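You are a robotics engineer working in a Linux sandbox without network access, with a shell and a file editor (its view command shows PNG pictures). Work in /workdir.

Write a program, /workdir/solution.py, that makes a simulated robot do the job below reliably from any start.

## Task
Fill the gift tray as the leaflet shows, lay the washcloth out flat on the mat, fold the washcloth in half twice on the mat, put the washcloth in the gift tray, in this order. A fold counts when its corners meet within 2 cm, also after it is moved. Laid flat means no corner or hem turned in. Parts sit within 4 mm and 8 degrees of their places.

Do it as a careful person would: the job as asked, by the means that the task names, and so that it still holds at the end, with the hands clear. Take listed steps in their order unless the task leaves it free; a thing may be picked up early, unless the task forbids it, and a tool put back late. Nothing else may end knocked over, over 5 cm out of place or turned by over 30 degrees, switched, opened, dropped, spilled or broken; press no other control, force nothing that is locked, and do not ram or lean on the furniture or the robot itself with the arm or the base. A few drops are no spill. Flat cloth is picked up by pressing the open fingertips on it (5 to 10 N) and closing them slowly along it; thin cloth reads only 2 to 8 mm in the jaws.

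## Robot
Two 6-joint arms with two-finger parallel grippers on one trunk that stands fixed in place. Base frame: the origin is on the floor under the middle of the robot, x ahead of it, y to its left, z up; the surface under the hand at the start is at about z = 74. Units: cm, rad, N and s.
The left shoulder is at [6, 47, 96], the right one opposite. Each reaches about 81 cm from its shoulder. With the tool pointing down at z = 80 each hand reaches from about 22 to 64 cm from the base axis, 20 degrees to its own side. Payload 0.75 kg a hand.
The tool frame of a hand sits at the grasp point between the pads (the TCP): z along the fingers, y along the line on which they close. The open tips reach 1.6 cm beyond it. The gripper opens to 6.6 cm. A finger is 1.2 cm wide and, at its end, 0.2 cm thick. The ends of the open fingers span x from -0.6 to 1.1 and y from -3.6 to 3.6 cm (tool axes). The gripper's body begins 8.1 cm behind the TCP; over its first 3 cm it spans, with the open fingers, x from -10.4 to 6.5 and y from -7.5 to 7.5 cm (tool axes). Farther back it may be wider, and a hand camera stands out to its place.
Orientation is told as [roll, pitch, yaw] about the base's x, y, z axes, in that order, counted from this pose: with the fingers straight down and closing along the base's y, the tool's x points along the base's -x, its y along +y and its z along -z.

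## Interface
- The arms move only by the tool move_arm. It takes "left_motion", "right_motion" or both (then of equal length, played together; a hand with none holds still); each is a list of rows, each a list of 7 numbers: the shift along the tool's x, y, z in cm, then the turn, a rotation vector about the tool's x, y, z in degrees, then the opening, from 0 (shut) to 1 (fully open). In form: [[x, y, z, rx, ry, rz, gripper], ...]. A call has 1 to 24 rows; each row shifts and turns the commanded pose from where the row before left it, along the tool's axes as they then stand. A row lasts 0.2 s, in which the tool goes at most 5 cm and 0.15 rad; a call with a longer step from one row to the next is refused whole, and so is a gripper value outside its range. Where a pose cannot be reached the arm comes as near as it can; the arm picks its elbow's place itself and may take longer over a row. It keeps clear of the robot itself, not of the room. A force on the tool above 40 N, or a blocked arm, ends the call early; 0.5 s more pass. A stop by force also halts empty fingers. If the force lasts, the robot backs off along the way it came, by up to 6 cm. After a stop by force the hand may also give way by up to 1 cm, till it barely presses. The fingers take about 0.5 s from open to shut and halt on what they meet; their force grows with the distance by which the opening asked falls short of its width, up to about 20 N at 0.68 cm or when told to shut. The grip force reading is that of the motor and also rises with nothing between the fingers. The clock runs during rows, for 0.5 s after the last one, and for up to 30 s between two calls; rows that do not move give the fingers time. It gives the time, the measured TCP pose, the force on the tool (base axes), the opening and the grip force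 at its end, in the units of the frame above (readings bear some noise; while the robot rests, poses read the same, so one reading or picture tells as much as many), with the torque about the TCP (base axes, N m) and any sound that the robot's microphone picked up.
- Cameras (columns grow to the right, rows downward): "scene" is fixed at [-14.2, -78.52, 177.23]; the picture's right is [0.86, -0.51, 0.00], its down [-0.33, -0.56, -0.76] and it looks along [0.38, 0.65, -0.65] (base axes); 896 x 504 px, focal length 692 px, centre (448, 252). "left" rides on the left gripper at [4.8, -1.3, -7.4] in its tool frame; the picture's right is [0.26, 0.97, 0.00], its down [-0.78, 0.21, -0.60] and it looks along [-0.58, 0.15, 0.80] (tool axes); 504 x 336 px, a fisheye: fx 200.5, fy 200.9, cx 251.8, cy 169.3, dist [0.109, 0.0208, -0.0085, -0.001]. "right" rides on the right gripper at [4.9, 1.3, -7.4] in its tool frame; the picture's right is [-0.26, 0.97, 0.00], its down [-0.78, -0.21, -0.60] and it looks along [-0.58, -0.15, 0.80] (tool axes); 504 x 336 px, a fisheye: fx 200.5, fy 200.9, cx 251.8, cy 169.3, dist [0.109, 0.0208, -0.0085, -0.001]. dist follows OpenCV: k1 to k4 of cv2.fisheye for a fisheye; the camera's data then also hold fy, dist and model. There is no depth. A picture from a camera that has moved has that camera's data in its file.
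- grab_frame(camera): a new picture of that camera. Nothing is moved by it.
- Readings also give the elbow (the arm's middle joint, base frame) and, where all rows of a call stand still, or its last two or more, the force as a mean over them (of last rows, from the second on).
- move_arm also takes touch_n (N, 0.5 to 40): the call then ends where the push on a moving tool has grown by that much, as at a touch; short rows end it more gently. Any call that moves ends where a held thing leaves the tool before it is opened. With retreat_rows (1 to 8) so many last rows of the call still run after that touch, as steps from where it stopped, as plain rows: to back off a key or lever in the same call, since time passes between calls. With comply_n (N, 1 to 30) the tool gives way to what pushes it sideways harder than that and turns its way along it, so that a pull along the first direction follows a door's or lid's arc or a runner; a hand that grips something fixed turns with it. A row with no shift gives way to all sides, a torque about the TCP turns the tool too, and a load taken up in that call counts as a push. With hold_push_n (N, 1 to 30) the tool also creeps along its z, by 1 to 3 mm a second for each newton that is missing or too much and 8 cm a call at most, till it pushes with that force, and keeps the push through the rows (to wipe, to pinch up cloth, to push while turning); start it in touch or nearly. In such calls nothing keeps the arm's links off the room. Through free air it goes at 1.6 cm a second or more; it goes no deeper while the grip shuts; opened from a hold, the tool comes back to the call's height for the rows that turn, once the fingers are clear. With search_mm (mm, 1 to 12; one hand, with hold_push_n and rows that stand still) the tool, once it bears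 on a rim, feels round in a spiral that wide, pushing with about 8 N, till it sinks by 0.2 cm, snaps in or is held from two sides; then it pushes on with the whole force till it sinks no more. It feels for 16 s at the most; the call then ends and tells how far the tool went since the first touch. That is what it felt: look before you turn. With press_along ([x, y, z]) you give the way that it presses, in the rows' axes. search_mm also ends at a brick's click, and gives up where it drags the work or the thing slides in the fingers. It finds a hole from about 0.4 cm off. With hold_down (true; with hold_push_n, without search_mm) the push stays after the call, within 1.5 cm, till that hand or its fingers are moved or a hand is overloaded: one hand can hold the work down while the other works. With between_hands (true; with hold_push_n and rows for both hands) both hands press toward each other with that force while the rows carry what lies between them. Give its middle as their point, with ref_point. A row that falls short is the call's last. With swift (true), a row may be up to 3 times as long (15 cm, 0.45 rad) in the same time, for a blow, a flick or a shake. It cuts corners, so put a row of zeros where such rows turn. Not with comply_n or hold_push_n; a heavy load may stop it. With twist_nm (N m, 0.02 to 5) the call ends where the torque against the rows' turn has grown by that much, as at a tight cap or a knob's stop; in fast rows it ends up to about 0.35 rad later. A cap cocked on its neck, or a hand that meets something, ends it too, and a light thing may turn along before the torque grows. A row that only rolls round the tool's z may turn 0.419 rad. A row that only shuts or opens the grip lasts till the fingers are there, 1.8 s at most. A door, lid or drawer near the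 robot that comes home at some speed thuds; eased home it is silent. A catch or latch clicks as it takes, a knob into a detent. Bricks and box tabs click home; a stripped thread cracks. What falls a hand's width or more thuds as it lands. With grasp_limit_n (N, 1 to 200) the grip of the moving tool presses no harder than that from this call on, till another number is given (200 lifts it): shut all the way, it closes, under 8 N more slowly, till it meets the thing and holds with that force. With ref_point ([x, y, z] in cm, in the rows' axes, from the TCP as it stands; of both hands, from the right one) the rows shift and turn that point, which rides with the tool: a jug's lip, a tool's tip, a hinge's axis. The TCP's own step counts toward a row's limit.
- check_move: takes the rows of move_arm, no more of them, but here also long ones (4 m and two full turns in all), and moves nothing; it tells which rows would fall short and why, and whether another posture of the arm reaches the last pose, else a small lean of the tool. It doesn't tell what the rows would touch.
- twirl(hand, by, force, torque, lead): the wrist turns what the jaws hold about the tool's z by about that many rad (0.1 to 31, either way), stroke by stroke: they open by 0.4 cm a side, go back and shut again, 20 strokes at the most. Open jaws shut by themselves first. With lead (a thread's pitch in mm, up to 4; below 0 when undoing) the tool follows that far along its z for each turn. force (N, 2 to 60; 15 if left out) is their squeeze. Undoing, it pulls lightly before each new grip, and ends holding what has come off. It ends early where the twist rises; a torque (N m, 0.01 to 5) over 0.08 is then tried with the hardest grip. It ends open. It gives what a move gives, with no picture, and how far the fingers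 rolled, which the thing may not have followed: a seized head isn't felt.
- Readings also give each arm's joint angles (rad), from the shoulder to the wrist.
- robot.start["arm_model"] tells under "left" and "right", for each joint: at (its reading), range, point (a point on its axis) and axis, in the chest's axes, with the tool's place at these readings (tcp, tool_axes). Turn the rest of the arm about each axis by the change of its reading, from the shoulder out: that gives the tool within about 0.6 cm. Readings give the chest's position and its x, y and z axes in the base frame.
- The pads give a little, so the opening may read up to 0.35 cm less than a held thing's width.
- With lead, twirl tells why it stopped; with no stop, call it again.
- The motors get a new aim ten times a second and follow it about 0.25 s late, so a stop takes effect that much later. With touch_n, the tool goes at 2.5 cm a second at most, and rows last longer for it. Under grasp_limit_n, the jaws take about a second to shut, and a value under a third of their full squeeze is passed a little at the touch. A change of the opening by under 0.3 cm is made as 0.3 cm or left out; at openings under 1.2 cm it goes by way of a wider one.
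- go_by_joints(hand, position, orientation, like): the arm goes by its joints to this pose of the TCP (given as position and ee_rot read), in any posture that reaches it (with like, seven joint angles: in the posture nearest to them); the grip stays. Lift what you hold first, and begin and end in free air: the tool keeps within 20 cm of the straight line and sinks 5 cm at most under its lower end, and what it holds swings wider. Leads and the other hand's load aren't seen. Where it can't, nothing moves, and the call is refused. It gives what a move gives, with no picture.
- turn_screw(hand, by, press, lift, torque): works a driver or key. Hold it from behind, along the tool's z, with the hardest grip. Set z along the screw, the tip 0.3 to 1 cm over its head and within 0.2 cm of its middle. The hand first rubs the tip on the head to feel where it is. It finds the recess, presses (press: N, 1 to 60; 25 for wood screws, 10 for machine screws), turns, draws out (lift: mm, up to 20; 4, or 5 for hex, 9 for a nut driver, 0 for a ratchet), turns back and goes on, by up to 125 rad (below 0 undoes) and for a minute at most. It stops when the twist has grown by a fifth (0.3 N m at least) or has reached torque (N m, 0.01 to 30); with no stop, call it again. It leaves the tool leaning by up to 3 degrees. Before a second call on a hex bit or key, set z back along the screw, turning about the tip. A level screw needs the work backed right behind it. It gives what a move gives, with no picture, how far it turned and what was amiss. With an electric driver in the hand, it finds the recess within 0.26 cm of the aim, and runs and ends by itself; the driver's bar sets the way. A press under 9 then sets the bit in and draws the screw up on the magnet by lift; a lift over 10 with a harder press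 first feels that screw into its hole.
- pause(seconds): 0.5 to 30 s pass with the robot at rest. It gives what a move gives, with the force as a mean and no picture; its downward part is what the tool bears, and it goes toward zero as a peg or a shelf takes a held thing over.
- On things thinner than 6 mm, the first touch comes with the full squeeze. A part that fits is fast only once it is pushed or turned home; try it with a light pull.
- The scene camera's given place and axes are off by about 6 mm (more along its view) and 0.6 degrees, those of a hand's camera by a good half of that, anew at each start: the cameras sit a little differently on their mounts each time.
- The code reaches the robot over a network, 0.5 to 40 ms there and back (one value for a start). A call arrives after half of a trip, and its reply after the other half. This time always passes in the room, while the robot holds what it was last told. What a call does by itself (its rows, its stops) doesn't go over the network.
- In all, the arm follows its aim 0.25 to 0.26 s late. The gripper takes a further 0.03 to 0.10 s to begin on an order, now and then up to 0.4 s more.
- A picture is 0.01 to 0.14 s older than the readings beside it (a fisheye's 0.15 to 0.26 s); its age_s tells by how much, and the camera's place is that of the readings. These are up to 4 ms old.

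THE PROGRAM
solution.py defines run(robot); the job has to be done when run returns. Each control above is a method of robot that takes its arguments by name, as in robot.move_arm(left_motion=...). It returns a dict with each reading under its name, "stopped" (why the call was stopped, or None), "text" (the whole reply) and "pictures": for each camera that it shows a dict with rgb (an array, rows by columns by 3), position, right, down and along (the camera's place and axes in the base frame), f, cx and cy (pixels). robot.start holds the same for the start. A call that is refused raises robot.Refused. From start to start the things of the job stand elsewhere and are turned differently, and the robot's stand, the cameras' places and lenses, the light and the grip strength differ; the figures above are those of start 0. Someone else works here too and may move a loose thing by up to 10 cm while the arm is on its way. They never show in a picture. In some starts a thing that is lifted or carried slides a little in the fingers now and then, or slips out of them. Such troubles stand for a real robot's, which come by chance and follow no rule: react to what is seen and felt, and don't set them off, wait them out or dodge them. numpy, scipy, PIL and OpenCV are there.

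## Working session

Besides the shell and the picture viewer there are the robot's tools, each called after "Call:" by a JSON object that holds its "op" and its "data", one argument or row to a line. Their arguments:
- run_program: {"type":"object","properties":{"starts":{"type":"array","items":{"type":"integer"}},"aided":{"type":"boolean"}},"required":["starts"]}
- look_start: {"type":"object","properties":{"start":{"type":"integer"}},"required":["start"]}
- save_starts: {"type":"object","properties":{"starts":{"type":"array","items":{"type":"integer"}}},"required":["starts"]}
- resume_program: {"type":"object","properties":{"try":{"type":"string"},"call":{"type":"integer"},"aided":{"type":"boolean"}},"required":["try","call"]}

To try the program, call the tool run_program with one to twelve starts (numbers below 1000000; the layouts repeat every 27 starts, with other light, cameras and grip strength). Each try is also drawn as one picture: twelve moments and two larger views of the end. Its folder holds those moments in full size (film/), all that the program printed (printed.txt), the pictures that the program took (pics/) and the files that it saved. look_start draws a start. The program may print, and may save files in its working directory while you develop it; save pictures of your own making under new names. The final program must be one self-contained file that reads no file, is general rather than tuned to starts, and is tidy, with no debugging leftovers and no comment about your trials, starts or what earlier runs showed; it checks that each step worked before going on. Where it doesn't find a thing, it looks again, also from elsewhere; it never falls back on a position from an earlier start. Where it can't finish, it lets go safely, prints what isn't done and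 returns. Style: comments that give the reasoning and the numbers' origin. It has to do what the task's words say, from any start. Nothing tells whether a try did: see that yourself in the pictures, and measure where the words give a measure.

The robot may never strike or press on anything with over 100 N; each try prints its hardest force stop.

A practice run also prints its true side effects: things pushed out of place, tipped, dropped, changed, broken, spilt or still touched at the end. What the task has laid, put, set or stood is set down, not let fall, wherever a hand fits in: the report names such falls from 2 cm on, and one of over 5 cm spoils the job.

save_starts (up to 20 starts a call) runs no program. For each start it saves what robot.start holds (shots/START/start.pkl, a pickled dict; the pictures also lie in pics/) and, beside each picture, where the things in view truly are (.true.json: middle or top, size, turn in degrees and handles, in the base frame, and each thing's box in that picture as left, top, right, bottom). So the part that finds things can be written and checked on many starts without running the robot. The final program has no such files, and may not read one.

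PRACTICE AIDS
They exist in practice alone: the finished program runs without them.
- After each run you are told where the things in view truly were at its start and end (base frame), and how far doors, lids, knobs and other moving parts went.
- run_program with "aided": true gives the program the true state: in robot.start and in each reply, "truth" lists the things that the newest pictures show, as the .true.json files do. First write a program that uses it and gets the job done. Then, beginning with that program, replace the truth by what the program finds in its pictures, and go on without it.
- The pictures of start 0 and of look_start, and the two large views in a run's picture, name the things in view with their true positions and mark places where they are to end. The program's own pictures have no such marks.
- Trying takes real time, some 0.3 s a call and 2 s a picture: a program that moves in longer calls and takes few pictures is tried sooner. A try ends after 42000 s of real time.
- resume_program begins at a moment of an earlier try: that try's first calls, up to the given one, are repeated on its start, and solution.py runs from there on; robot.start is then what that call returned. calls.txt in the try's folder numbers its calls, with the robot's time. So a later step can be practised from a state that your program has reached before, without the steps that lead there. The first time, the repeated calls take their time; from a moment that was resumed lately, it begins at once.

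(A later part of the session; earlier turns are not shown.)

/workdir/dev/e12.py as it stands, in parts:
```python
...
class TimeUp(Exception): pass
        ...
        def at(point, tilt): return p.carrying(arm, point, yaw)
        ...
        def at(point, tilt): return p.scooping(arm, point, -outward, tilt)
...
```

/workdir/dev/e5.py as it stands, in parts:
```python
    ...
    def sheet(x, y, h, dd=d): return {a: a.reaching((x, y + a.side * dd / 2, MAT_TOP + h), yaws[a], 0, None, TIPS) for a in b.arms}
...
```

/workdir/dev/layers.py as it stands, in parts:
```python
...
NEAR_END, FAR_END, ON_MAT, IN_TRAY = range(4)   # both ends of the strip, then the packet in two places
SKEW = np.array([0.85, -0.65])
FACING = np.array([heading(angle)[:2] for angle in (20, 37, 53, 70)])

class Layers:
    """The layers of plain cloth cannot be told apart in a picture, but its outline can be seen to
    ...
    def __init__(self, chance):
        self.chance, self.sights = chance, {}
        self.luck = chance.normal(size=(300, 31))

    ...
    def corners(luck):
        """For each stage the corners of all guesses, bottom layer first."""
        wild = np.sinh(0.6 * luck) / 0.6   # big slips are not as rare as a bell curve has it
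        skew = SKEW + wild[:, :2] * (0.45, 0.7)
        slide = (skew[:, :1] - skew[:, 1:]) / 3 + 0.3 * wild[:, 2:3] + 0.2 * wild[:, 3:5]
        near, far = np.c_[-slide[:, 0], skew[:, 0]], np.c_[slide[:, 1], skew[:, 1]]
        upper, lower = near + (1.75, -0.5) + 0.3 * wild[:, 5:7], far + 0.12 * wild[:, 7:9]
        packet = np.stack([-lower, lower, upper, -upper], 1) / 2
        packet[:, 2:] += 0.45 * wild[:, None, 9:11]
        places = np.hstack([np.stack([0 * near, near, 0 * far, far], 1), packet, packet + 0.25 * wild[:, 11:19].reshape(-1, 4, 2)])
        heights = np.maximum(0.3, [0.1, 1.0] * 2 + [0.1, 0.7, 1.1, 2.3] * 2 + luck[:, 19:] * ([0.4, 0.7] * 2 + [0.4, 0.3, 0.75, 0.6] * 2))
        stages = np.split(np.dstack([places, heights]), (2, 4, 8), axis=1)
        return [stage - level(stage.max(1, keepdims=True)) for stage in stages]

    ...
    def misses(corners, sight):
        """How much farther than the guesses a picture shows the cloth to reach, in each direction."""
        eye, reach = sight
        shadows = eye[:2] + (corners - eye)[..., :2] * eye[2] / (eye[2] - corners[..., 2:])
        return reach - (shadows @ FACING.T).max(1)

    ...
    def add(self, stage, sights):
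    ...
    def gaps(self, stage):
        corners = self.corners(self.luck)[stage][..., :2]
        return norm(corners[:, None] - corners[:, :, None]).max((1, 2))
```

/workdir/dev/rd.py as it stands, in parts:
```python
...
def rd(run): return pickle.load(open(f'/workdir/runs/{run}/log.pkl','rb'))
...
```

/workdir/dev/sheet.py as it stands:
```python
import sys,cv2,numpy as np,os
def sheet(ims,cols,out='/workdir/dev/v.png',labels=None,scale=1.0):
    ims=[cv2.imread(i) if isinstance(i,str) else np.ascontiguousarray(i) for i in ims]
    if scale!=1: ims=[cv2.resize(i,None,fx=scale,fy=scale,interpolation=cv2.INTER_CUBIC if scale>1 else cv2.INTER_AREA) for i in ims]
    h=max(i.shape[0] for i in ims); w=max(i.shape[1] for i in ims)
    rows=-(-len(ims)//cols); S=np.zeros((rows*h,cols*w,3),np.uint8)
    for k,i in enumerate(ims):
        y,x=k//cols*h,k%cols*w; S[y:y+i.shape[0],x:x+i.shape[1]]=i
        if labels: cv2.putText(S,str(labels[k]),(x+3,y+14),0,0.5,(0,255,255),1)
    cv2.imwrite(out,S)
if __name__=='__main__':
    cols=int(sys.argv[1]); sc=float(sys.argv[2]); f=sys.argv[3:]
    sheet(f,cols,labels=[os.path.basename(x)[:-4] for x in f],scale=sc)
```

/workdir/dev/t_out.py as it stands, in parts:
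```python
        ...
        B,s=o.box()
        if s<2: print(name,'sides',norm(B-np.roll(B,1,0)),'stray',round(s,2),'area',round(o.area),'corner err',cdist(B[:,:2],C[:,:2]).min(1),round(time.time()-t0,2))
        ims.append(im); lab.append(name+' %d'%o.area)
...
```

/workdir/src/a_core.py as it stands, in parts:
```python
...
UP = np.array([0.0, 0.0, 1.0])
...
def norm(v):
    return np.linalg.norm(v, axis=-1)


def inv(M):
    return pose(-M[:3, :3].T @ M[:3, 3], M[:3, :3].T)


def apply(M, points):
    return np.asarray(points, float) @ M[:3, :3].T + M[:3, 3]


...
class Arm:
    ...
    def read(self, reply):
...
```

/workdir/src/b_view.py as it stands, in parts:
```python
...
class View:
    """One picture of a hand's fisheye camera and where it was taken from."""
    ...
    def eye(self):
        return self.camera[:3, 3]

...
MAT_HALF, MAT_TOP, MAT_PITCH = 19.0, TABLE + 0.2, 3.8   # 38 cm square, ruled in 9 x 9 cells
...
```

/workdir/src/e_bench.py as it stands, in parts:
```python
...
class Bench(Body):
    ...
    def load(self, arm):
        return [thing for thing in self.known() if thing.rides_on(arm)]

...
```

View /workdir/dev/v.png

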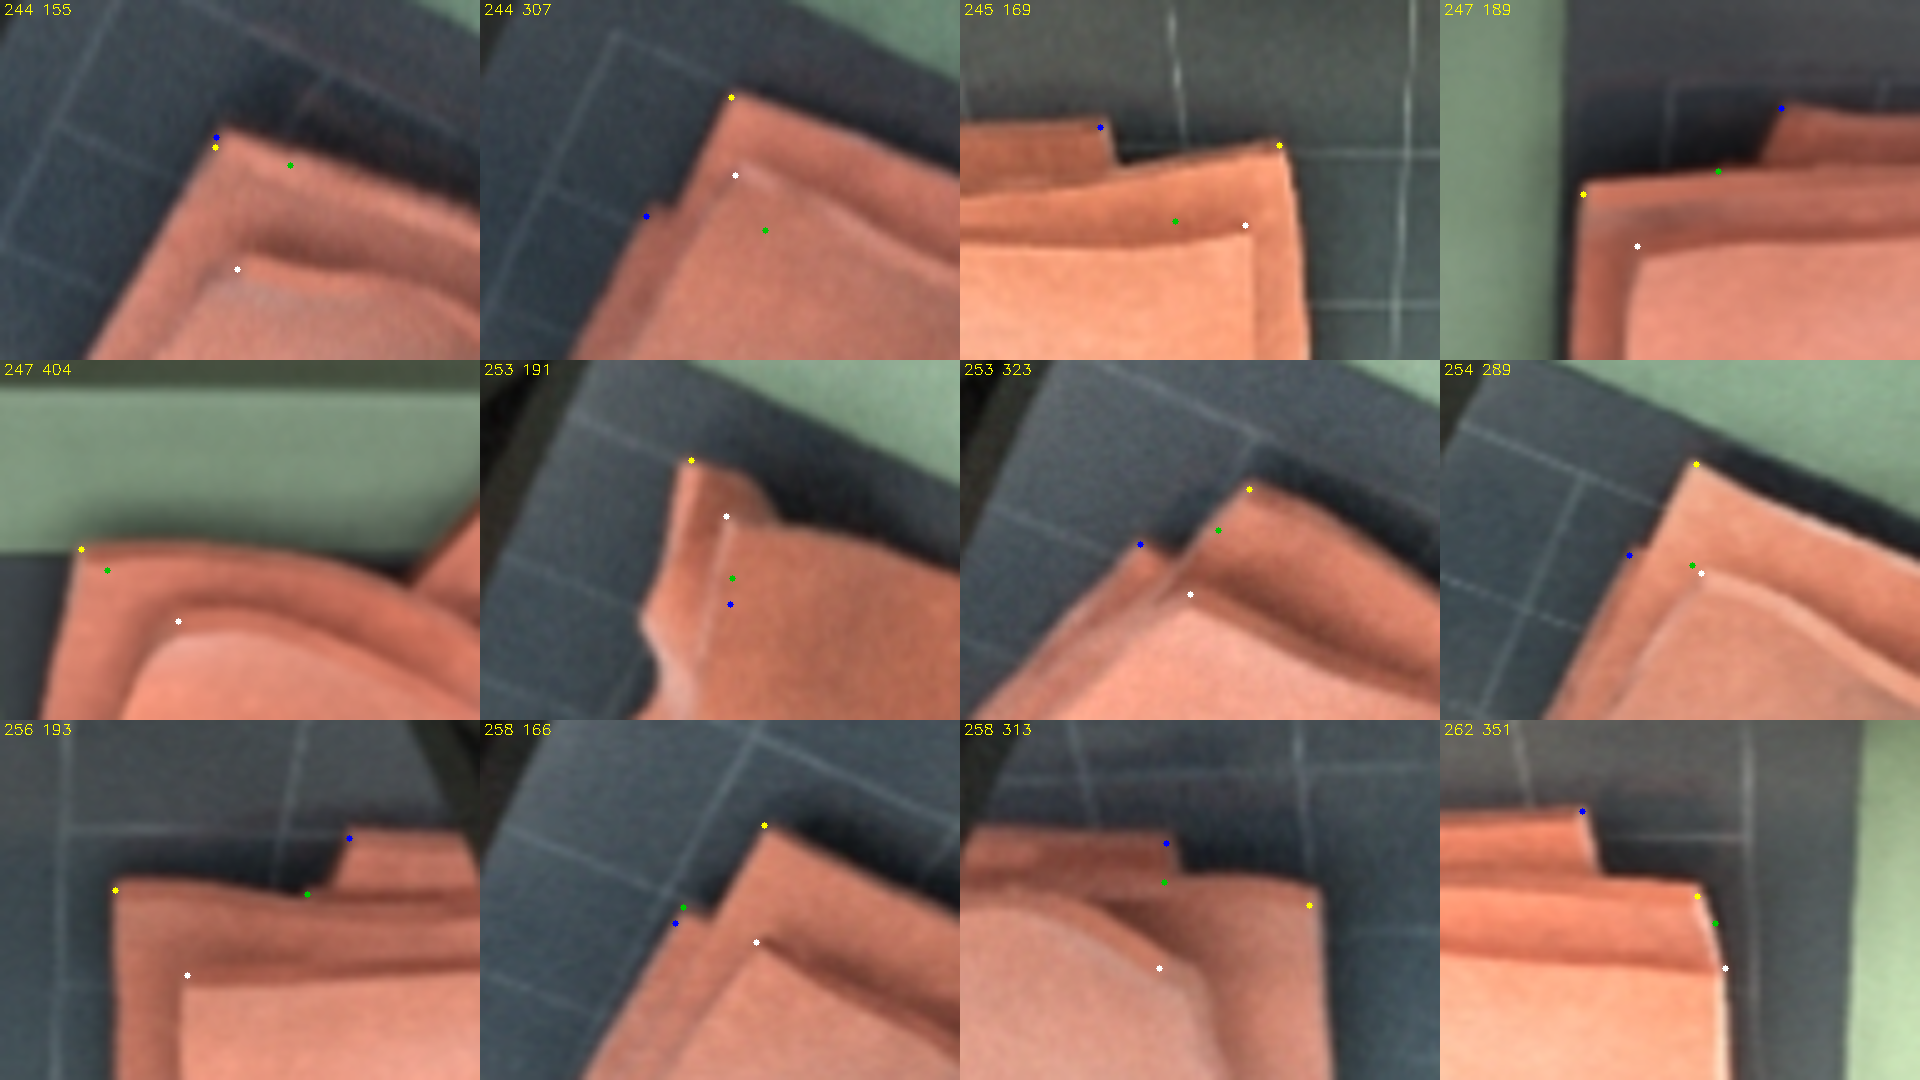

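```bash
cd /workdir && cat > dev/t_ev.py <<'EOF'
exec(open('/workdir/dev/rd.py').read())
from scipy.ndimage import gaussian_filter
D=pickle.load(open('/workdir/dev/cache_corners.pkl','rb'))
for o in D: v=View.__new__(View); v.__dict__=o['view']; o['view']=v
STEP=0.1
def hems(v,frame,S=1.2):
    g=np.arange(-7,4,STEP); grid=apply(frame,np.stack(np.meshgrid(g,g,[0.],indexing='ij'),-1)[:,:,0])
    L=v.at(np.log(np.float32(v.rgb).sum(2)+10),grid); out=[]
    for im in (L,L.T):
        d1,d2=(gaussian_filter1d(im,S,axis=0,order=k)*S**k for k in(1,2)); best=0
        for sl in np.linspace(-0.4,0.4,9):
            K=np.zeros((41,41),np.float32)
            for j in range(2,17):
                r=20+sl*j; K[int(r),20-j]+=1-r%1; K[int(r)+1,20-j]+=r%1
            K/=K.sum(); best=np.maximum(best,np.hypot(cv2.filter2D(d1,-1,K),1.3*cv2.filter2D(d2,-1,K))*(1-sl**2))
        out.append(best)
    return L,out[0],out[1].T,g
ims=[];lab=[]
for o in [o for o in D if o['name']==sys.argv[1]][int(sys.argv[2])::int(sys.argv[3])][:6]:
    v=o['view']; C=o['C']; u,w=o['u'],o['w']
    fr=np.eye(4); fr[:3,:3]=np.c_[u,w,UP]; fr[:3,3]=(C@u).max()*u+(C@w).max()*w+MAT_TOP*UP
    L,Eu,Ew,g=hems(v,fr); e=apply(inv(fr),v.eye); c=apply(inv(fr),C); P=e[:2]+(c-e)[:,:2]*e[2]/(e[2]-c[:,2:])
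    for im in((L-np.percentile(L,2))/(L.max()-np.percentile(L,2)),np.log(Eu/0.002)/3.5,np.log(Ew/0.002)/3.5):
        im=cv2.cvtColor(cv2.resize(np.uint8(np.clip(im,0,1)*255),None,fx=3,fy=3,interpolation=cv2.INTER_CUBIC),cv2.COLOR_GRAY2BGR)
        for p,col in zip(P,[(255,0,0),(0,200,0),(0,255,255),(0,0,255)]): cv2.circle(im,tuple(map(int,((p[::-1]+7)/STEP+0.5)*3)),3,col,-1)
        ims.append(im); lab.append(f"{o['run']} {o['n']}")
sheet(ims,6,labels=lab,scale=1,out='/workdir/dev/v.png')
EOF
python3 dev/t_ev.py closeup 0 8
```

```text
(no output)
```

View /workdir/dev/v.png

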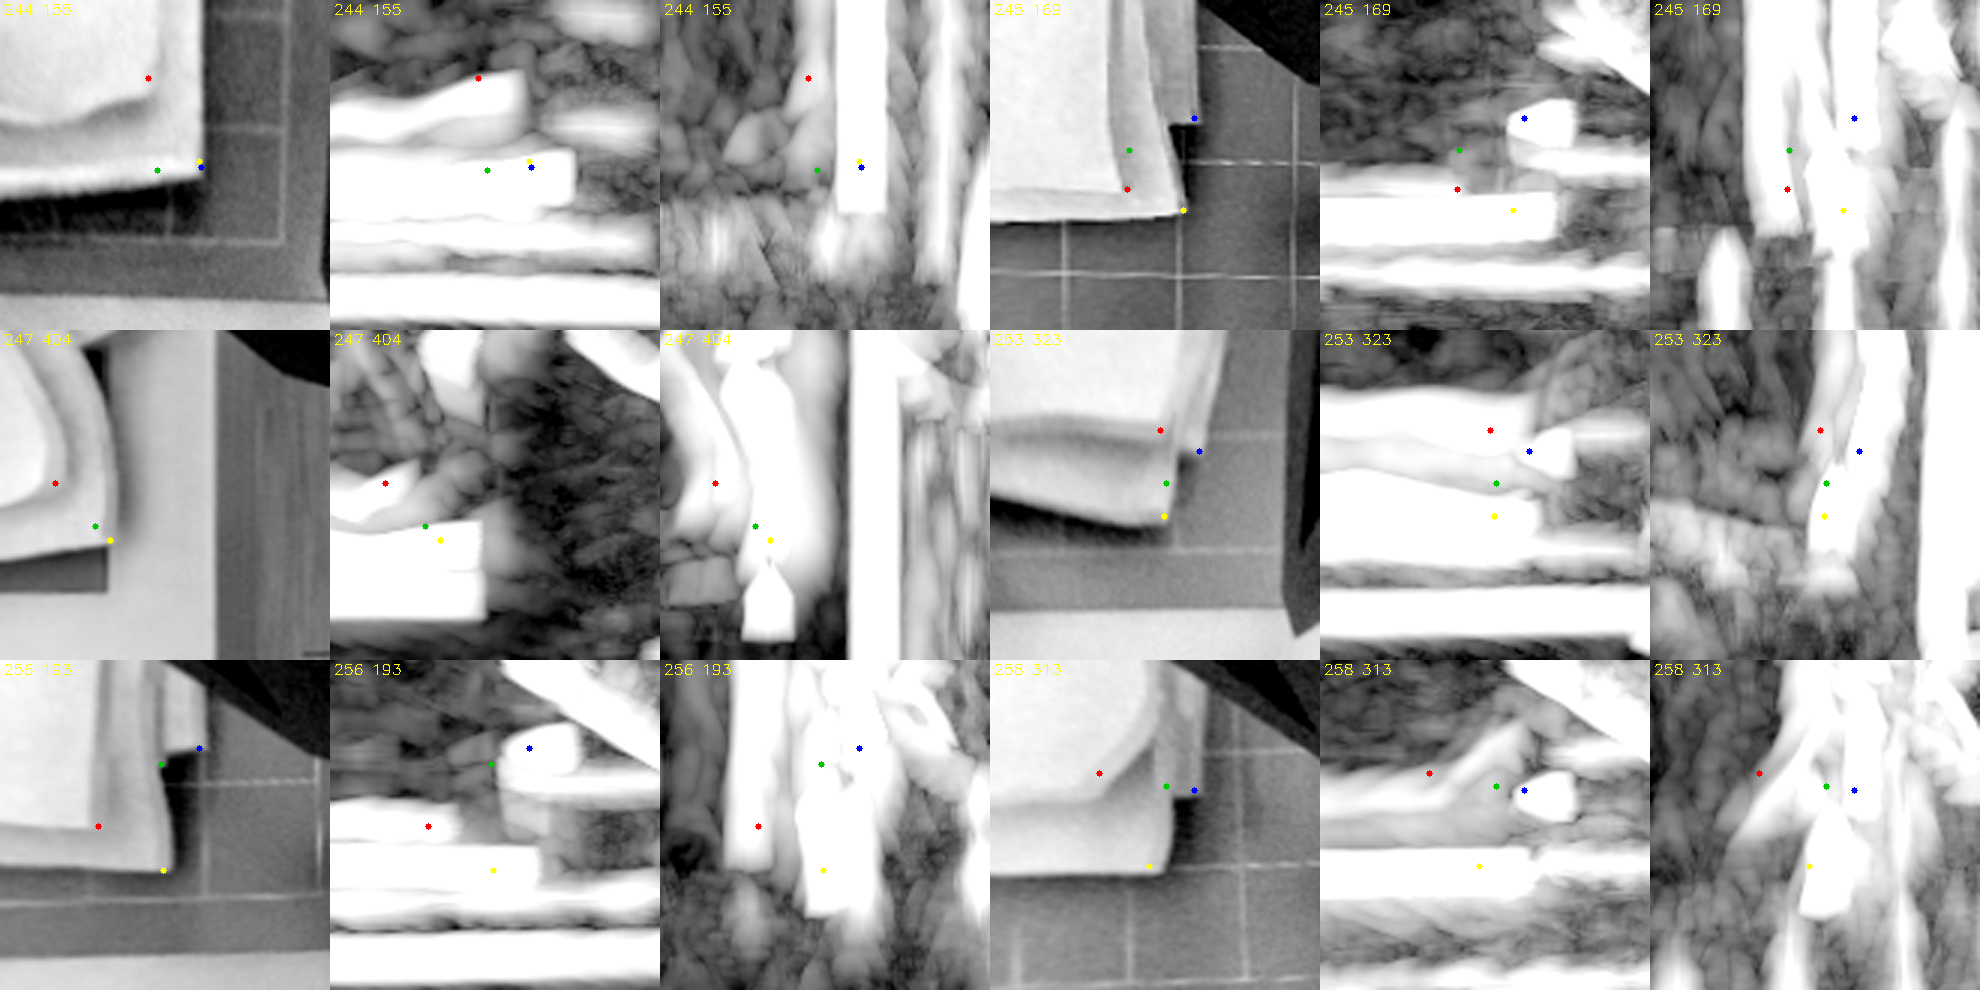

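```bash
cd /workdir && cat > dev/t_lmc.py <<'EOF'
exec(open('/workdir/dev/rd.py').read())
src=open('/workdir/dev/layers.py').read()
import warnings; warnings.simplefilter('ignore')
name,n,ang,sig=sys.argv[1],int(sys.argv[2]),eval(sys.argv[3]),float(sys.argv[4])
src=src.replace('(20, 37, 53, 70)',repr(ang)).replace('0.09 **',f'{sig} **').replace('size=(300, 31)','size=(100, 31)').replace('[0.85, -0.65]','[1.1, -1.0]').replace('(0.45, 0.7)','(0.25, 0.25)').replace('0.3 * wild[:, 2:3]','0.15 * wild[:, 2:3]').replace('sinh(0.6 * luck) / 0.6','sinh(0.4 * luck) / 0.4')
exec(src)
ch=np.random.default_rng(1)
SETS={'a':[(0,0,20),(-17,-4,20),(-4,-17,20),(11,11,20)],
      'b':[(0,0,18),(-20,-20,14),(-11,-11,14),(8,8,14),(17,17,14)],
      'c':[(0,0,18),(-24,-6,14),(-6,-24,14),(-9,-9,14),(14,14,14)],
      'd':[(0,0,18),(-20,-20,14),(-13,-13,14),(-7,-7,14),(7,7,14),(17,17,14),(14,-14,14),(-14,14,14)]}
S=SETS[name]; T=np.random.default_rng(5).normal(size=(n,31)); out=[]; t0=time.time()
for k in range(n):
    true=Layers.corners(T[k:k+1]); L=Layers(ch); row=[]
    for st in (2,3):
        t=ch.normal(0,0.1,2); sights=[]
        for e in S:
            eye=np.array(e,float); f=norm(eye)/20; r=-Layers.misses(true[st],(eye,0))[0]+FACING@(t+ch.normal(0,0.06*f,2))+ch.normal(0,0.05*f,len(FACING)); sights.append((eye,r))
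        m=L.add(st,sights); g=np.maximum(L.gaps(2),L.gaps(3)); row+=[(g<2).mean(),np.median(g)]
    G=max(cdist(true[s][0,:,:2],true[s][0,:,:2]).max() for s in(2,3)); c=L.corners(L.luck)[3]; e=c.mean(0)-true[3][0]; e[:,:2]-=e[:,:2].mean(0); out.append(row+[G,m]+list(e.ravel()))
out=np.array(out); ok=out[:,4]<2
print(sys.argv[1:],'time %.1f'%((time.time()-t0)/n),'base',ok.mean(),'final err %.2f'%(out[:,3]-out[:,4]).std(),'prior sd %.2f'%out[:,4].std(),'misfit',np.percentile(out[:,5],[50,90]),'corner err',out[:,6:].std(0))
for c,nm in((0,'mat'),(2,'tray')): print('  ',nm,[f'{th}: acc {(out[:,c]>th).mean():.2f} ok {ok[out[:,c]>th].mean():.2f}' for th in(0.5,0.7,0.8,0.9)])
EOF
export OMP_NUM_THREADS=1
(python3 dev/t_lmc.py a 80 '(20,37,53,70)' 0.09; python3 dev/t_lmc.py b 80 '(20,37,53,70)' 0.09;  python3 dev/t_lmc.py c 80 '(8,30,60,82)' 0.09) & (python3 dev/t_lmc.py b 80 '(8,30,60,82)' 0.09; python3 dev/t_lmc.py d 80 '(8,30,60,82)' 0.09; python3 dev/t_lmc.py a 80 '(8,30,60,82)' 0.07); wait
```

```text
['a', '80', '(20,37,53,70)', '0.09'] time 1.1 base 0.6125 final err 0.37 prior sd 0.44 misfit [10.15 14.49] corner err [0.28 0.22 0.18 0.26 0.33 0.29 0.27 0.23 0.34 0.29 0.29 0.4 ]
   mat ['0.5: acc 0.90 ok 0.65', '0.7: acc 0.45 ok 0.78', '0.8: acc 0.11 ok 0.89', '0.9: acc 0.00 ok nan']
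   tray ['0.5: acc 0.82 ok 0.70', '0.7: acc 0.54 ok 0.81', '0.8: acc 0.33 ok 0.88', '0.9: acc 0.06 ok 1.00']
['b', '80', '(8,30,60,82)', '0.09'] time 1.3 base 0.6125 final err 0.29 prior sd 0.44 misfit [13.   17.06] corner err [0.24 0.2  0.13 0.22 0.33 0.25 0.24 0.24 0.36 0.2  0.24 0.22]
   mat ['0.5: acc 0.89 ok 0.69', '0.7: acc 0.59 ok 0.83', '0.8: acc 0.14 ok 0.82', '0.9: acc 0.01 ok 0.00']
   tray ['0.5: acc 0.79 ok 0.75', '0.7: acc 0.59 ok 0.89', '0.8: acc 0.49 ok 0.95', '0.9: acc 0.29 ok 0.96']
['b', '80', '(20,37,53,70)', '0.09'] time 1.2 base 0.6125 final err 0.32 prior sd 0.44 misfit [11.91 15.93] corner err [0.26 0.22 0.14 0.24 0.33 0.27 0.24 0.23 0.36 0.23 0.24 0.23]
   mat ['0.5: acc 0.93 ok 0.66', '0.7: acc 0.50 ok 0.80', '0.8: acc 0.11 ok 0.67', '0.9: acc 0.00 ok nan']
   tray ['0.5: acc 0.79 ok 0.75', '0.7: acc 0.60 ok 0.85', '0.8: acc 0.42 ok 0.94', '0.9: acc 0.17 ok 0.86']
['d', '80', '(8,30,60,82)', '0.09'] time 1.6 base 0.6125 final err 0.29 prior sd 0.44 misfit [20.72 25.91] corner err [0.23 0.19 0.12 0.22 0.31 0.26 0.22 0.21 0.28 0.22 0.21 0.2 ]
   mat ['0.5: acc 0.86 ok 0.70', '0.7: acc 0.61 ok 0.80', '0.8: acc 0.23 ok 0.78', '0.9: acc 0.00 ok nan']
   tray ['0.5: acc 0.75 ok 0.77', '0.7: acc 0.62 ok 0.88', '0.8: acc 0.50 ok 0.97', '0.9: acc 0.29 ok 0.96']
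['c', '80', '(8,30,60,82)', '0.09'] time 1.3 base 0.6125 final err 0.30 prior sd 0.44 misfit [13.42 16.88] corner err [0.26 0.22 0.15 0.24 0.33 0.27 0.25 0.24 0.3  0.21 0.23 0.2 ]
   mat ['0.5: acc 0.88 ok 0.67', '0.7: acc 0.64 ok 0.80', '0.8: acc 0.14 ok 0.91', '0.9: acc 0.03 ok 1.00']
   tray ['0.5: acc 0.79 ok 0.78', '0.7: acc 0.60 ok 0.88', '0.8: acc 0.49 ok 0.92', '0.9: acc 0.25 ok 0.95']
['a', '80', '(8,30,60,82)', '0.07'] time 1.2 base 0.6125 final err 0.32 prior sd 0.44 misfit [13.97 18.87] corner err [0.26 0.2  0.17 0.23 0.33 0.27 0.24 0.21 0.34 0.26 0.27 0.36]
   mat ['0.5: acc 0.88 ok 0.69', '0.7: acc 0.54 ok 0.74', '0.8: acc 0.23 ok 0.83', '0.9: acc 0.00 ok nan']
   tray ['0.5: acc 0.80 ok 0.72', '0.7: acc 0.55 ok 0.86', '0.8: acc 0.41 ok 0.91', '0.9: acc 0.21 ok 0.94']
```

```bash
cd /workdir && python3 dev/t_f1.py 017 020 022 023 | cut -c1-190
```

```text
017_start162 368 | l len 29.2 pinch -0.09  0.27 in 1.7 w 0.37 F 13 far-near out  -0.8 y  1.1 dz  0.0 | r len 29.4 pinch -0.30  0.07 in 1.7 w 0.42 F 14 far-near out   1.2 y  1.0 dz -0.5 
017_start163 143 | l len 29.3 pinch -0.07  0.28 in 1.7 w 0.42 F 12 far-near out  -1.5 y  0.6 dz -0.2 | r len 29.3 pinch -0.18  0.03 in 1.4 w 0.58 F 13 far-near out  -0.3 y  0.5 dz -0.3 
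017_start163 271 | l len 29.4 pinch  0.04  0.21 in 1.7 w 0.38 F  9 far-near out  -1.8 y  0.6 dz -0.3 | r len 28.7 pinch -0.44 -0.18 in 1.4 w 0.42 F 14 far-near out   0.4 y  1.0 dz -0.6 
017_start163 424 | l len 29.5 pinch -0.35  0.07 in 1.5 w 0.38 F 14 far-near out  -0.8 y -0.1 dz -0.3 | r len 28.9 pinch  0.14  0.48 in 1.3 w 0.38 F 13 far-near out  -0.6 y -0.0 dz -0.5 
017_start165 503 | l len 29.3 pinch -0.57 -0.33 in 1.5 w 0.40 F 12 far-near out   1.8 y -0.9 dz -0.9 | r len 29.3 pinch -0.25  0.05 in 1.9 w 0.40 F 11 far-near out  -1.0 y -0.9 dz -0.3 
017_start169 113 | l len 29.2 pinch -0.12  0.03 in 1.8 w 0.37 F  7 far-near out  -0.7 y -0.4 dz -0.8 | r len 29.6 pinch -0.13  0.26 in 1.7 w 0.55 F 18 far-near out  -1.0 y -0.1 dz -0.1 
017_start169 344 | l len 29.2 pinch -0.03  0.11 in 1.7 w 0.37 F  8 far-near out  -0.7 y -0.3 dz -1.1 | r len 29.3 pinch -0.03  0.21 in 1.5 w 0.40 F 19 far-near out  -1.1 y -0.2 dz -0.3 
017_start174 132 | l len 29.4 pinch -0.14  0.03 in 1.5 w 0.39 F 11 far-near out  -0.9 y  0.4 dz -0.2 | r len 28.9 pinch  0.14  0.58 in 2.1 w 0.41 F 13 far-near out   1.1 y  0.4 dz -0.6 
017_start174 342 | l len 29.4 pinch -0.35  0.04 in 1.5 w 0.44 F  9 far-near out   1.3 y  0.4 dz -0.6 | r len 29.0 pinch -0.01  0.46 in 1.6 w 0.41 F 15 far-near out   1.2 y  0.4 dz -0.5 
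020_start190 115 | l len 29.1 pinch -0.67 -0.47 in 2.1 w 0.40 F 12 far-near out   1.7 y -0.6 dz -0.4 | r len 29.4 pinch -0.67 -0.55 in 1.7 w 0.40 F 17 far-near out   1.3 y  0.0 dz -0.4 
020_start190 270 | l len 28.8 pinch -0.36 -0.33 in 2.1 w 0.37 F 12 far-near out   1.1 y -0.4 dz -0.7 | r len 29.3 pinch -0.71 -0.37 in 1.8 w 0.37 F 13 far-near out   1.7 y -0.1 dz -0.4 
020_start191  94 | l len 29.4 pinch -0.59 -0.60 in 1.8 w 0.62 F 12 far-near out   0.8 y  0.2 dz -1.3 | r len 29.0 pinch -0.39 -0.25 in 1.5 w 0.51 F 15 far-near out   0.6 y  0.5 dz -0.4 
020_start191 341 | l len 29.2 pinch -0.62 -0.39 in 1.9 w 0.70 F 13 far-near out   1.1 y  0.4 dz -0.3 | r len 29.2 pinch -0.57 -0.49 in 2.1 w 0.39 F 11 far-near out   1.7 y  0.7 dz -1.0 
020_start192 418 | l len 29.4 pinch -0.46 -0.26 in 1.7 w 0.76 F 15 far-near out   0.7 y  0.3 dz -0.6 | r len 29.3 pinch -0.69 -0.66 in 1.9 w 0.40 F 15 far-near out   1.1 y  0.8 dz -0.9 
020_start193 128 | l len 28.9 pinch -0.40 -0.32 in 1.1 w 0.60 F 12 far-near out   0.8 y  0.1 dz -1.6 | r len 29.5 pinch -0.42 -0.27 in 2.3 w 0.42 F 10 far-near out   1.8 y  0.7 dz -0.3 
020_start194 447 | l len 29.3 pinch -0.34 -0.21 in 1.7 w 0.42 F 10 far-near out  -0.6 y  0.6 dz -0.1 | r len 29.5 pinch -0.82 -0.65 in 1.9 w 0.62 F 15 far-near out   0.8 y  0.8 dz -1.0 
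020_start199 136 | l len 29.3 pinch -0.44 -0.28 in 1.7 w 0.40 F 15 far-near out   0.6 y  0.4 dz -0.7 | r len 29.2 pinch -0.98 -0.79 in 1.9 w 0.40 F 14 far-near out   2.0 y  0.4 dz -0.7 
020_start199 256 | l len 29.2 pinch -0.66 -0.62 in 2.4 w 0.44 F 11 far-near out   1.2 y  0.5 dz -1.3 | r len 29.1 pinch -0.55 -0.42 in 1.6 w 0.36 F 13 far-near out   1.9 y  0.4 dz -0.8 
020_start200 136 | l len 28.4 pinch -0.32 -0.25 in 1.5 w 0.62 F 16 far-near out   1.1 y -0.8 dz -0.7 | r len 29.4 pinch -0.58 -0.46 in 1.2 w 0.47 F 21 far-near out   0.1 y -0.3 dz -0.7 
020_start200 377 | l len 29.4 pinch -0.75 -0.63 in 1.4 w 0.40 F  9 far-near out   1.5 y  0.6 dz -0.6 | r len 29.2 pinch -0.74 -0.64 in 1.7 w 0.40 F 15 far-near out   1.9 y  0.7 dz -0.5 
020_start202 201 | l len 29.3 pinch -0.62 -0.47 in 1.7 w 0.64 F 12 far-near out   1.1 y  0.4 dz -0.5 | r len 29.1 pinch -0.68 -0.42 in 1.4 w 0.39 F 15 far-near out   1.1 y  0.9 dz -1.0 
020_start202 353 | l len 29.4 pinch -0.38 -0.29 in 1.9 w 0.70 F 13 far-near out   0.8 y  0.3 dz -0.6 | r len 29.3 pinch -0.71 -0.60 in 1.6 w 0.62 F 14 far-near out   1.0 y  0.8 dz -0.1 
020_start208 151 | l len 29.2 pinch -0.47 -0.43 in 1.8 w 0.39 F  8 far-near out   1.2 y -0.1 dz -0.6 | r len 29.5 pinch -0.70 -0.44 in 1.5 w 0.63 F 20 far-near out   0.7 y  0.7 dz -0.6 
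020_start208 285 | l len 29.1 pinch -0.48 -0.56 in 2.2 w 0.45 F  7 far-near out   0.3 y  0.5 dz -0.6 | r len 29.7 pinch -0.67 -0.40 in 1.5 w 0.42 F 20 far-near out   0.8 y  1.1 dz -0.8 
022_start217 144 | l len 29.1 pinch  0.48  0.64 in 1.2 w 0.38 F 12 far-near out  -0.8 y -0.2 dz  1.7 | r len 29.3 pinch  0.35  0.67 in 1.9 w 0.41 F 12 far-near out  -1.1 y  0.4 dz  1.0 
022_start217 306 | l len 29.2 pinch  0.05  0.21 in 1.4 w 0.35 F 11 far-near out  -1.5 y -0.1 dz  1.1 | r len 28.9 pinch  0.51  1.03 in 1.3 w 0.41 F 17 far-near out  -0.3 y  0.7 dz  1.7 
022_start218  88 | l len 29.3 pinch  0.21  0.46 in 2.0 w 0.38 F 10 far-near out  -0.9 y  0.0 dz  0.6 | r len 29.4 pinch  0.34  0.51 in 1.2 w 0.41 F 14 far-near out  -0.8 y  0.9 dz  1.3 
022_start218 254 | l len 29.2 pinch -0.70 -0.60 in 1.7 w 0.41 F 14 far-near out  -2.0 y -0.5 dz  0.2 | r len 28.8 pinch  0.60  0.96 in 1.7 w 0.35 F 13 far-near out  -1.5 y  0.0 dz  1.1 
022_start226 113 | l len 29.3 pinch  0.11  0.21 in 1.6 w 0.35 F 13 far-near out  -0.7 y -0.2 dz  0.9 | r len 29.1 pinch  0.69  0.92 in 2.1 w 0.42 F 11 far-near out  -0.8 y -0.1 dz  1.1 
022_start226 225 | l len 29.4 pinch  0.37  0.40 in 1.8 w 0.48 F  9 far-near out  -1.3 y -0.1 dz -0.6 | r len 29.5 pinch  0.28  0.49 in 1.3 w 0.48 F 12 far-near out  -1.3 y -0.2 dz -0.5 
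022_start227 120 | l len 29.5 pinch -0.11  0.20 in 1.6 w 0.40 F  9 far-near out  -0.9 y -0.0 dz -0.6 | r len 29.3 pinch  0.15  0.44 in 1.4 w 0.37 F 16 far-near out  -1.3 y  0.2 dz -1.1 
022_start227 244 | l len 28.4 pinch  0.17  0.35 in 1.4 w 0.40 F 11 far-near out  -2.2 y -1.1 dz  1.5 | r len 29.4 pinch  0.22  0.46 in 1.5 w 0.40 F 17 far-near out  -1.7 y -0.6 dz -0.2 
022_start231 132 | l len 29.2 pinch  0.19  0.27 in 1.3 w 0.34 F 13 far-near out  -1.2 y -0.3 dz  1.4 | r len 29.2 pinch  0.31  0.53 in 1.9 w 0.39 F 12 far-near out  -1.1 y  0.1 dz  0.6 
022_start232 118 | l len 29.1 pinch -0.50 -0.41 in 1.7 w 0.42 F 10 far-near out  -2.5 y -1.0 dz  0.2 | r len 28.9 pinch  0.98  1.11 in 1.6 w 0.43 F 11 far-near out   0.1 y -0.8 dz  1.7 
022_start232 207 | l len 29.0 pinch  0.82  0.94 in 1.4 w 0.42 F  8 far-near out  -0.2 y -0.5 dz  1.8 | r len 28.8 pinch  0.42  0.68 in 1.1 w 0.45 F 14 far-near out  -0.5 y  0.6 dz  1.6 
022_start233 161 | l len 29.4 pinch  0.15  0.25 in 1.6 w 0.38 F 14 far-near out  -0.7 y  0.0 dz  1.0 | r len 29.5 pinch -0.03  0.25 in 1.7 w 0.42 F 12 far-near out  -1.4 y  0.0 dz  0.8 
022_start233 257 | l len 28.6 pinch  0.73  0.79 in 1.5 w 0.46 F 10 far-near out  -0.6 y  0.1 dz -0.3 | r len 28.8 pinch  0.16  0.49 in 1.5 w 0.38 F 14 far-near out  -0.8 y  0.0 dz -0.3 
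022_start234 128 | l len 28.8 pinch  0.26  0.48 in 1.5 w 0.38 F 15 far-near out  -0.4 y -0.1 dz -1.0 | r len 29.4 pinch  0.37  0.69 in 1.7 w 0.40 F 11 far-near out  -1.0 y  0.3 dz -0.8 
022_start234 280 | l len 28.8 pinch  0.42  0.74 in 1.4 w 0.36 F 12 far-near out  -1.8 y -0.5 dz  1.4 | r len 29.2 pinch  0.10  0.69 in 1.7 w 0.40 F 16 far-near out  -2.5 y  0.2 dz  0.2 
022_start242 173 | l len 28.5 pinch  0.40  0.51 in 1.4 w 0.33 F 10 far-near out  -1.2 y  0.2 dz -0.4 | r len 29.3 pinch  0.10  0.45 in 1.7 w 0.41 F 14 far-near out  -1.5 y  0.0 dz  0.0 
023_start244 115 | l len 28.8 pinch -0.88 -0.86 in 1.4 w 0.61 F 15 far-near out   1.6 y -0.6 dz -1.5 | r len 29.0 pinch  0.61  0.91 in 2.0 w 0.38 F 12 far-near out  -1.7 y -0.7 dz -0.2 
023_start244 267 | l len 28.6 pinch -0.54 -0.38 in 1.6 w 0.42 F 12 far-near out   1.9 y -0.9 dz -0.5 | r len 28.7 pinch  0.39  0.62 in 1.2 w 0.38 F 12 far-near out  -0.9 y -1.5 dz -1.4 
023_start245 127 | l len 28.7 pinch -0.52 -0.40 in 2.1 w 0.38 F 12 far-near out   2.1 y -0.9 dz -0.3 | r len 29.4 pinch  0.10  0.40 in 1.6 w 0.40 F 14 far-near out  -1.3 y -1.0 dz -0.4 
023_start245 279 | l len 28.8 pinch -0.37 -0.17 in 2.0 w 0.40 F 14 far-near out   1.3 y -0.8 dz -1.0 | r len 29.6 pinch  0.27  0.44 in 1.5 w 0.44 F 15 far-near out  -1.2 y -0.5 dz -1.0 
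023_start247 149 | l len 29.2 pinch  0.43  0.66 in 1.4 w 0.34 F  8 far-near out  -1.1 y  0.6 dz  0.0 | r len 28.9 pinch -0.39 -0.22 in 1.6 w 0.40 F 11 far-near out   1.3 y  1.2 dz -1.7 
023_start247 323 | l len 28.8 pinch  0.23  0.53 in 1.1 w 0.38 F 12 far-near out  -1.5 y  1.3 dz -0.2 | r len 29.1 pinch -0.58 -0.39 in 1.9 w 0.47 F 10 far-near out   1.7 y  1.4 dz  0.0 
023_start253 113 | l len 29.2 pinch -0.73 -0.64 in 1.6 w 0.40 F 10 far-near out   1.4 y -0.8 dz -1.9 | r len 29.2 pinch  0.54  0.82 in 2.1 w 0.36 F 10 far-near out  -1.8 y -0.9 dz -0.1 
023_start253 241 | l len 29.5 pinch -0.43 -0.33 in 1.9 w 0.38 F  9 far-near out   1.0 y -0.6 dz -0.5 | r len 29.4 pinch  0.46  0.44 in 1.8 w 0.48 F 14 far-near out  -1.4 y -0.8 dz  0.0 
023_start254 139 | l len 28.8 pinch -0.39 -0.39 in 1.4 w 0.36 F 10 far-near out  -1.5 y -2.1 dz -0.9 | r len 28.9 pinch  0.23  0.63 in 1.4 w 0.40 F 19 far-near out  -1.1 y -0.7 dz -1.1 
023_start254 250 | l len 29.2 pinch -0.38 -0.25 in 1.6 w 0.40 F  6 far-near out   1.0 y -0.7 dz -0.5 | r len 29.4 pinch  0.42  0.48 in 1.5 w 0.64 F 17 far-near out  -1.3 y -0.8 dz -1.4 
023_start256 154 | l len 29.1 pinch  0.21  0.35 in 1.6 w 0.40 F 12 far-near out  -1.1 y  0.4 dz -0.1 | r len 29.3 pinch -0.48 -0.57 in 1.7 w 0.44 F 14 far-near out   1.2 y  0.5 dz -0.4 
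023_start256 285 | l len 29.2 pinch  0.20  0.37 in 1.6 w 0.40 F 12 far-near out  -1.1 y  1.0 dz  0.0 | r len 29.4 pinch -0.43 -0.30 in 1.6 w 0.40 F 13 far-near out   1.2 y  1.0 dz -0.7 
023_start258 127 | l len 28.7 pinch -0.28 -0.14 in 1.4 w 0.38 F 14 far-near out  -0.1 y -0.8 dz -0.3 | r len 29.4 pinch  0.45  0.77 in 2.0 w 0.38 F 14 far-near out  -1.2 y -0.6 dz -0.7 
023_start258 270 | l len 29.3 pinch -0.75 -0.72 in 1.7 w 0.42 F 12 far-near out   0.4 y  0.1 dz -1.2 | r len 28.7 pinch  0.56  0.72 in 1.2 w 0.42 F 13 far-near out  -0.8 y -0.0 dz -0.4 
023_start262 157 | l len 29.0 pinch -0.50 -0.55 in 2.4 w 0.39 F  4 far-near out   1.8 y -0.5 dz -0.9 | r len 29.3 pinch -0.05  0.40 in 1.3 w 0.39 F 22 far-near out  -0.9 y -0.6 dz -0.3 
023_start262 309 | l len 28.9 pinch -0.47 -0.64 in 1.7 w 0.39 F  6 far-near out   2.3 y -2.0 dz -1.1 | r len 29.3 pinch  0.77  0.82 in 1.7 w 0.62 F 19 far-near out  -1.7 y -2.3 dz  0.1 
023_start269 135 | l len 29.7 pinch -0.41 -0.22 in 1.9 w 0.39 F 10 far-near out  -0.2 y -0.4 dz -0.7 | r len 29.4 pinch  0.32  0.55 in 1.7 w 0.42 F 11 far-near out  -1.0 y  0.2 dz -0.9 
023_start269 235 | l len 29.4 pinch -0.54 -0.40 in 1.8 w 0.37 F 11 far-near out  -0.1 y -0.6 dz -0.8 | r len 29.2 pinch  0.52  0.52 in 1.5 w 0.39 F 11 far-near out  -2.1 y -0.2 dz -0.8 
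```

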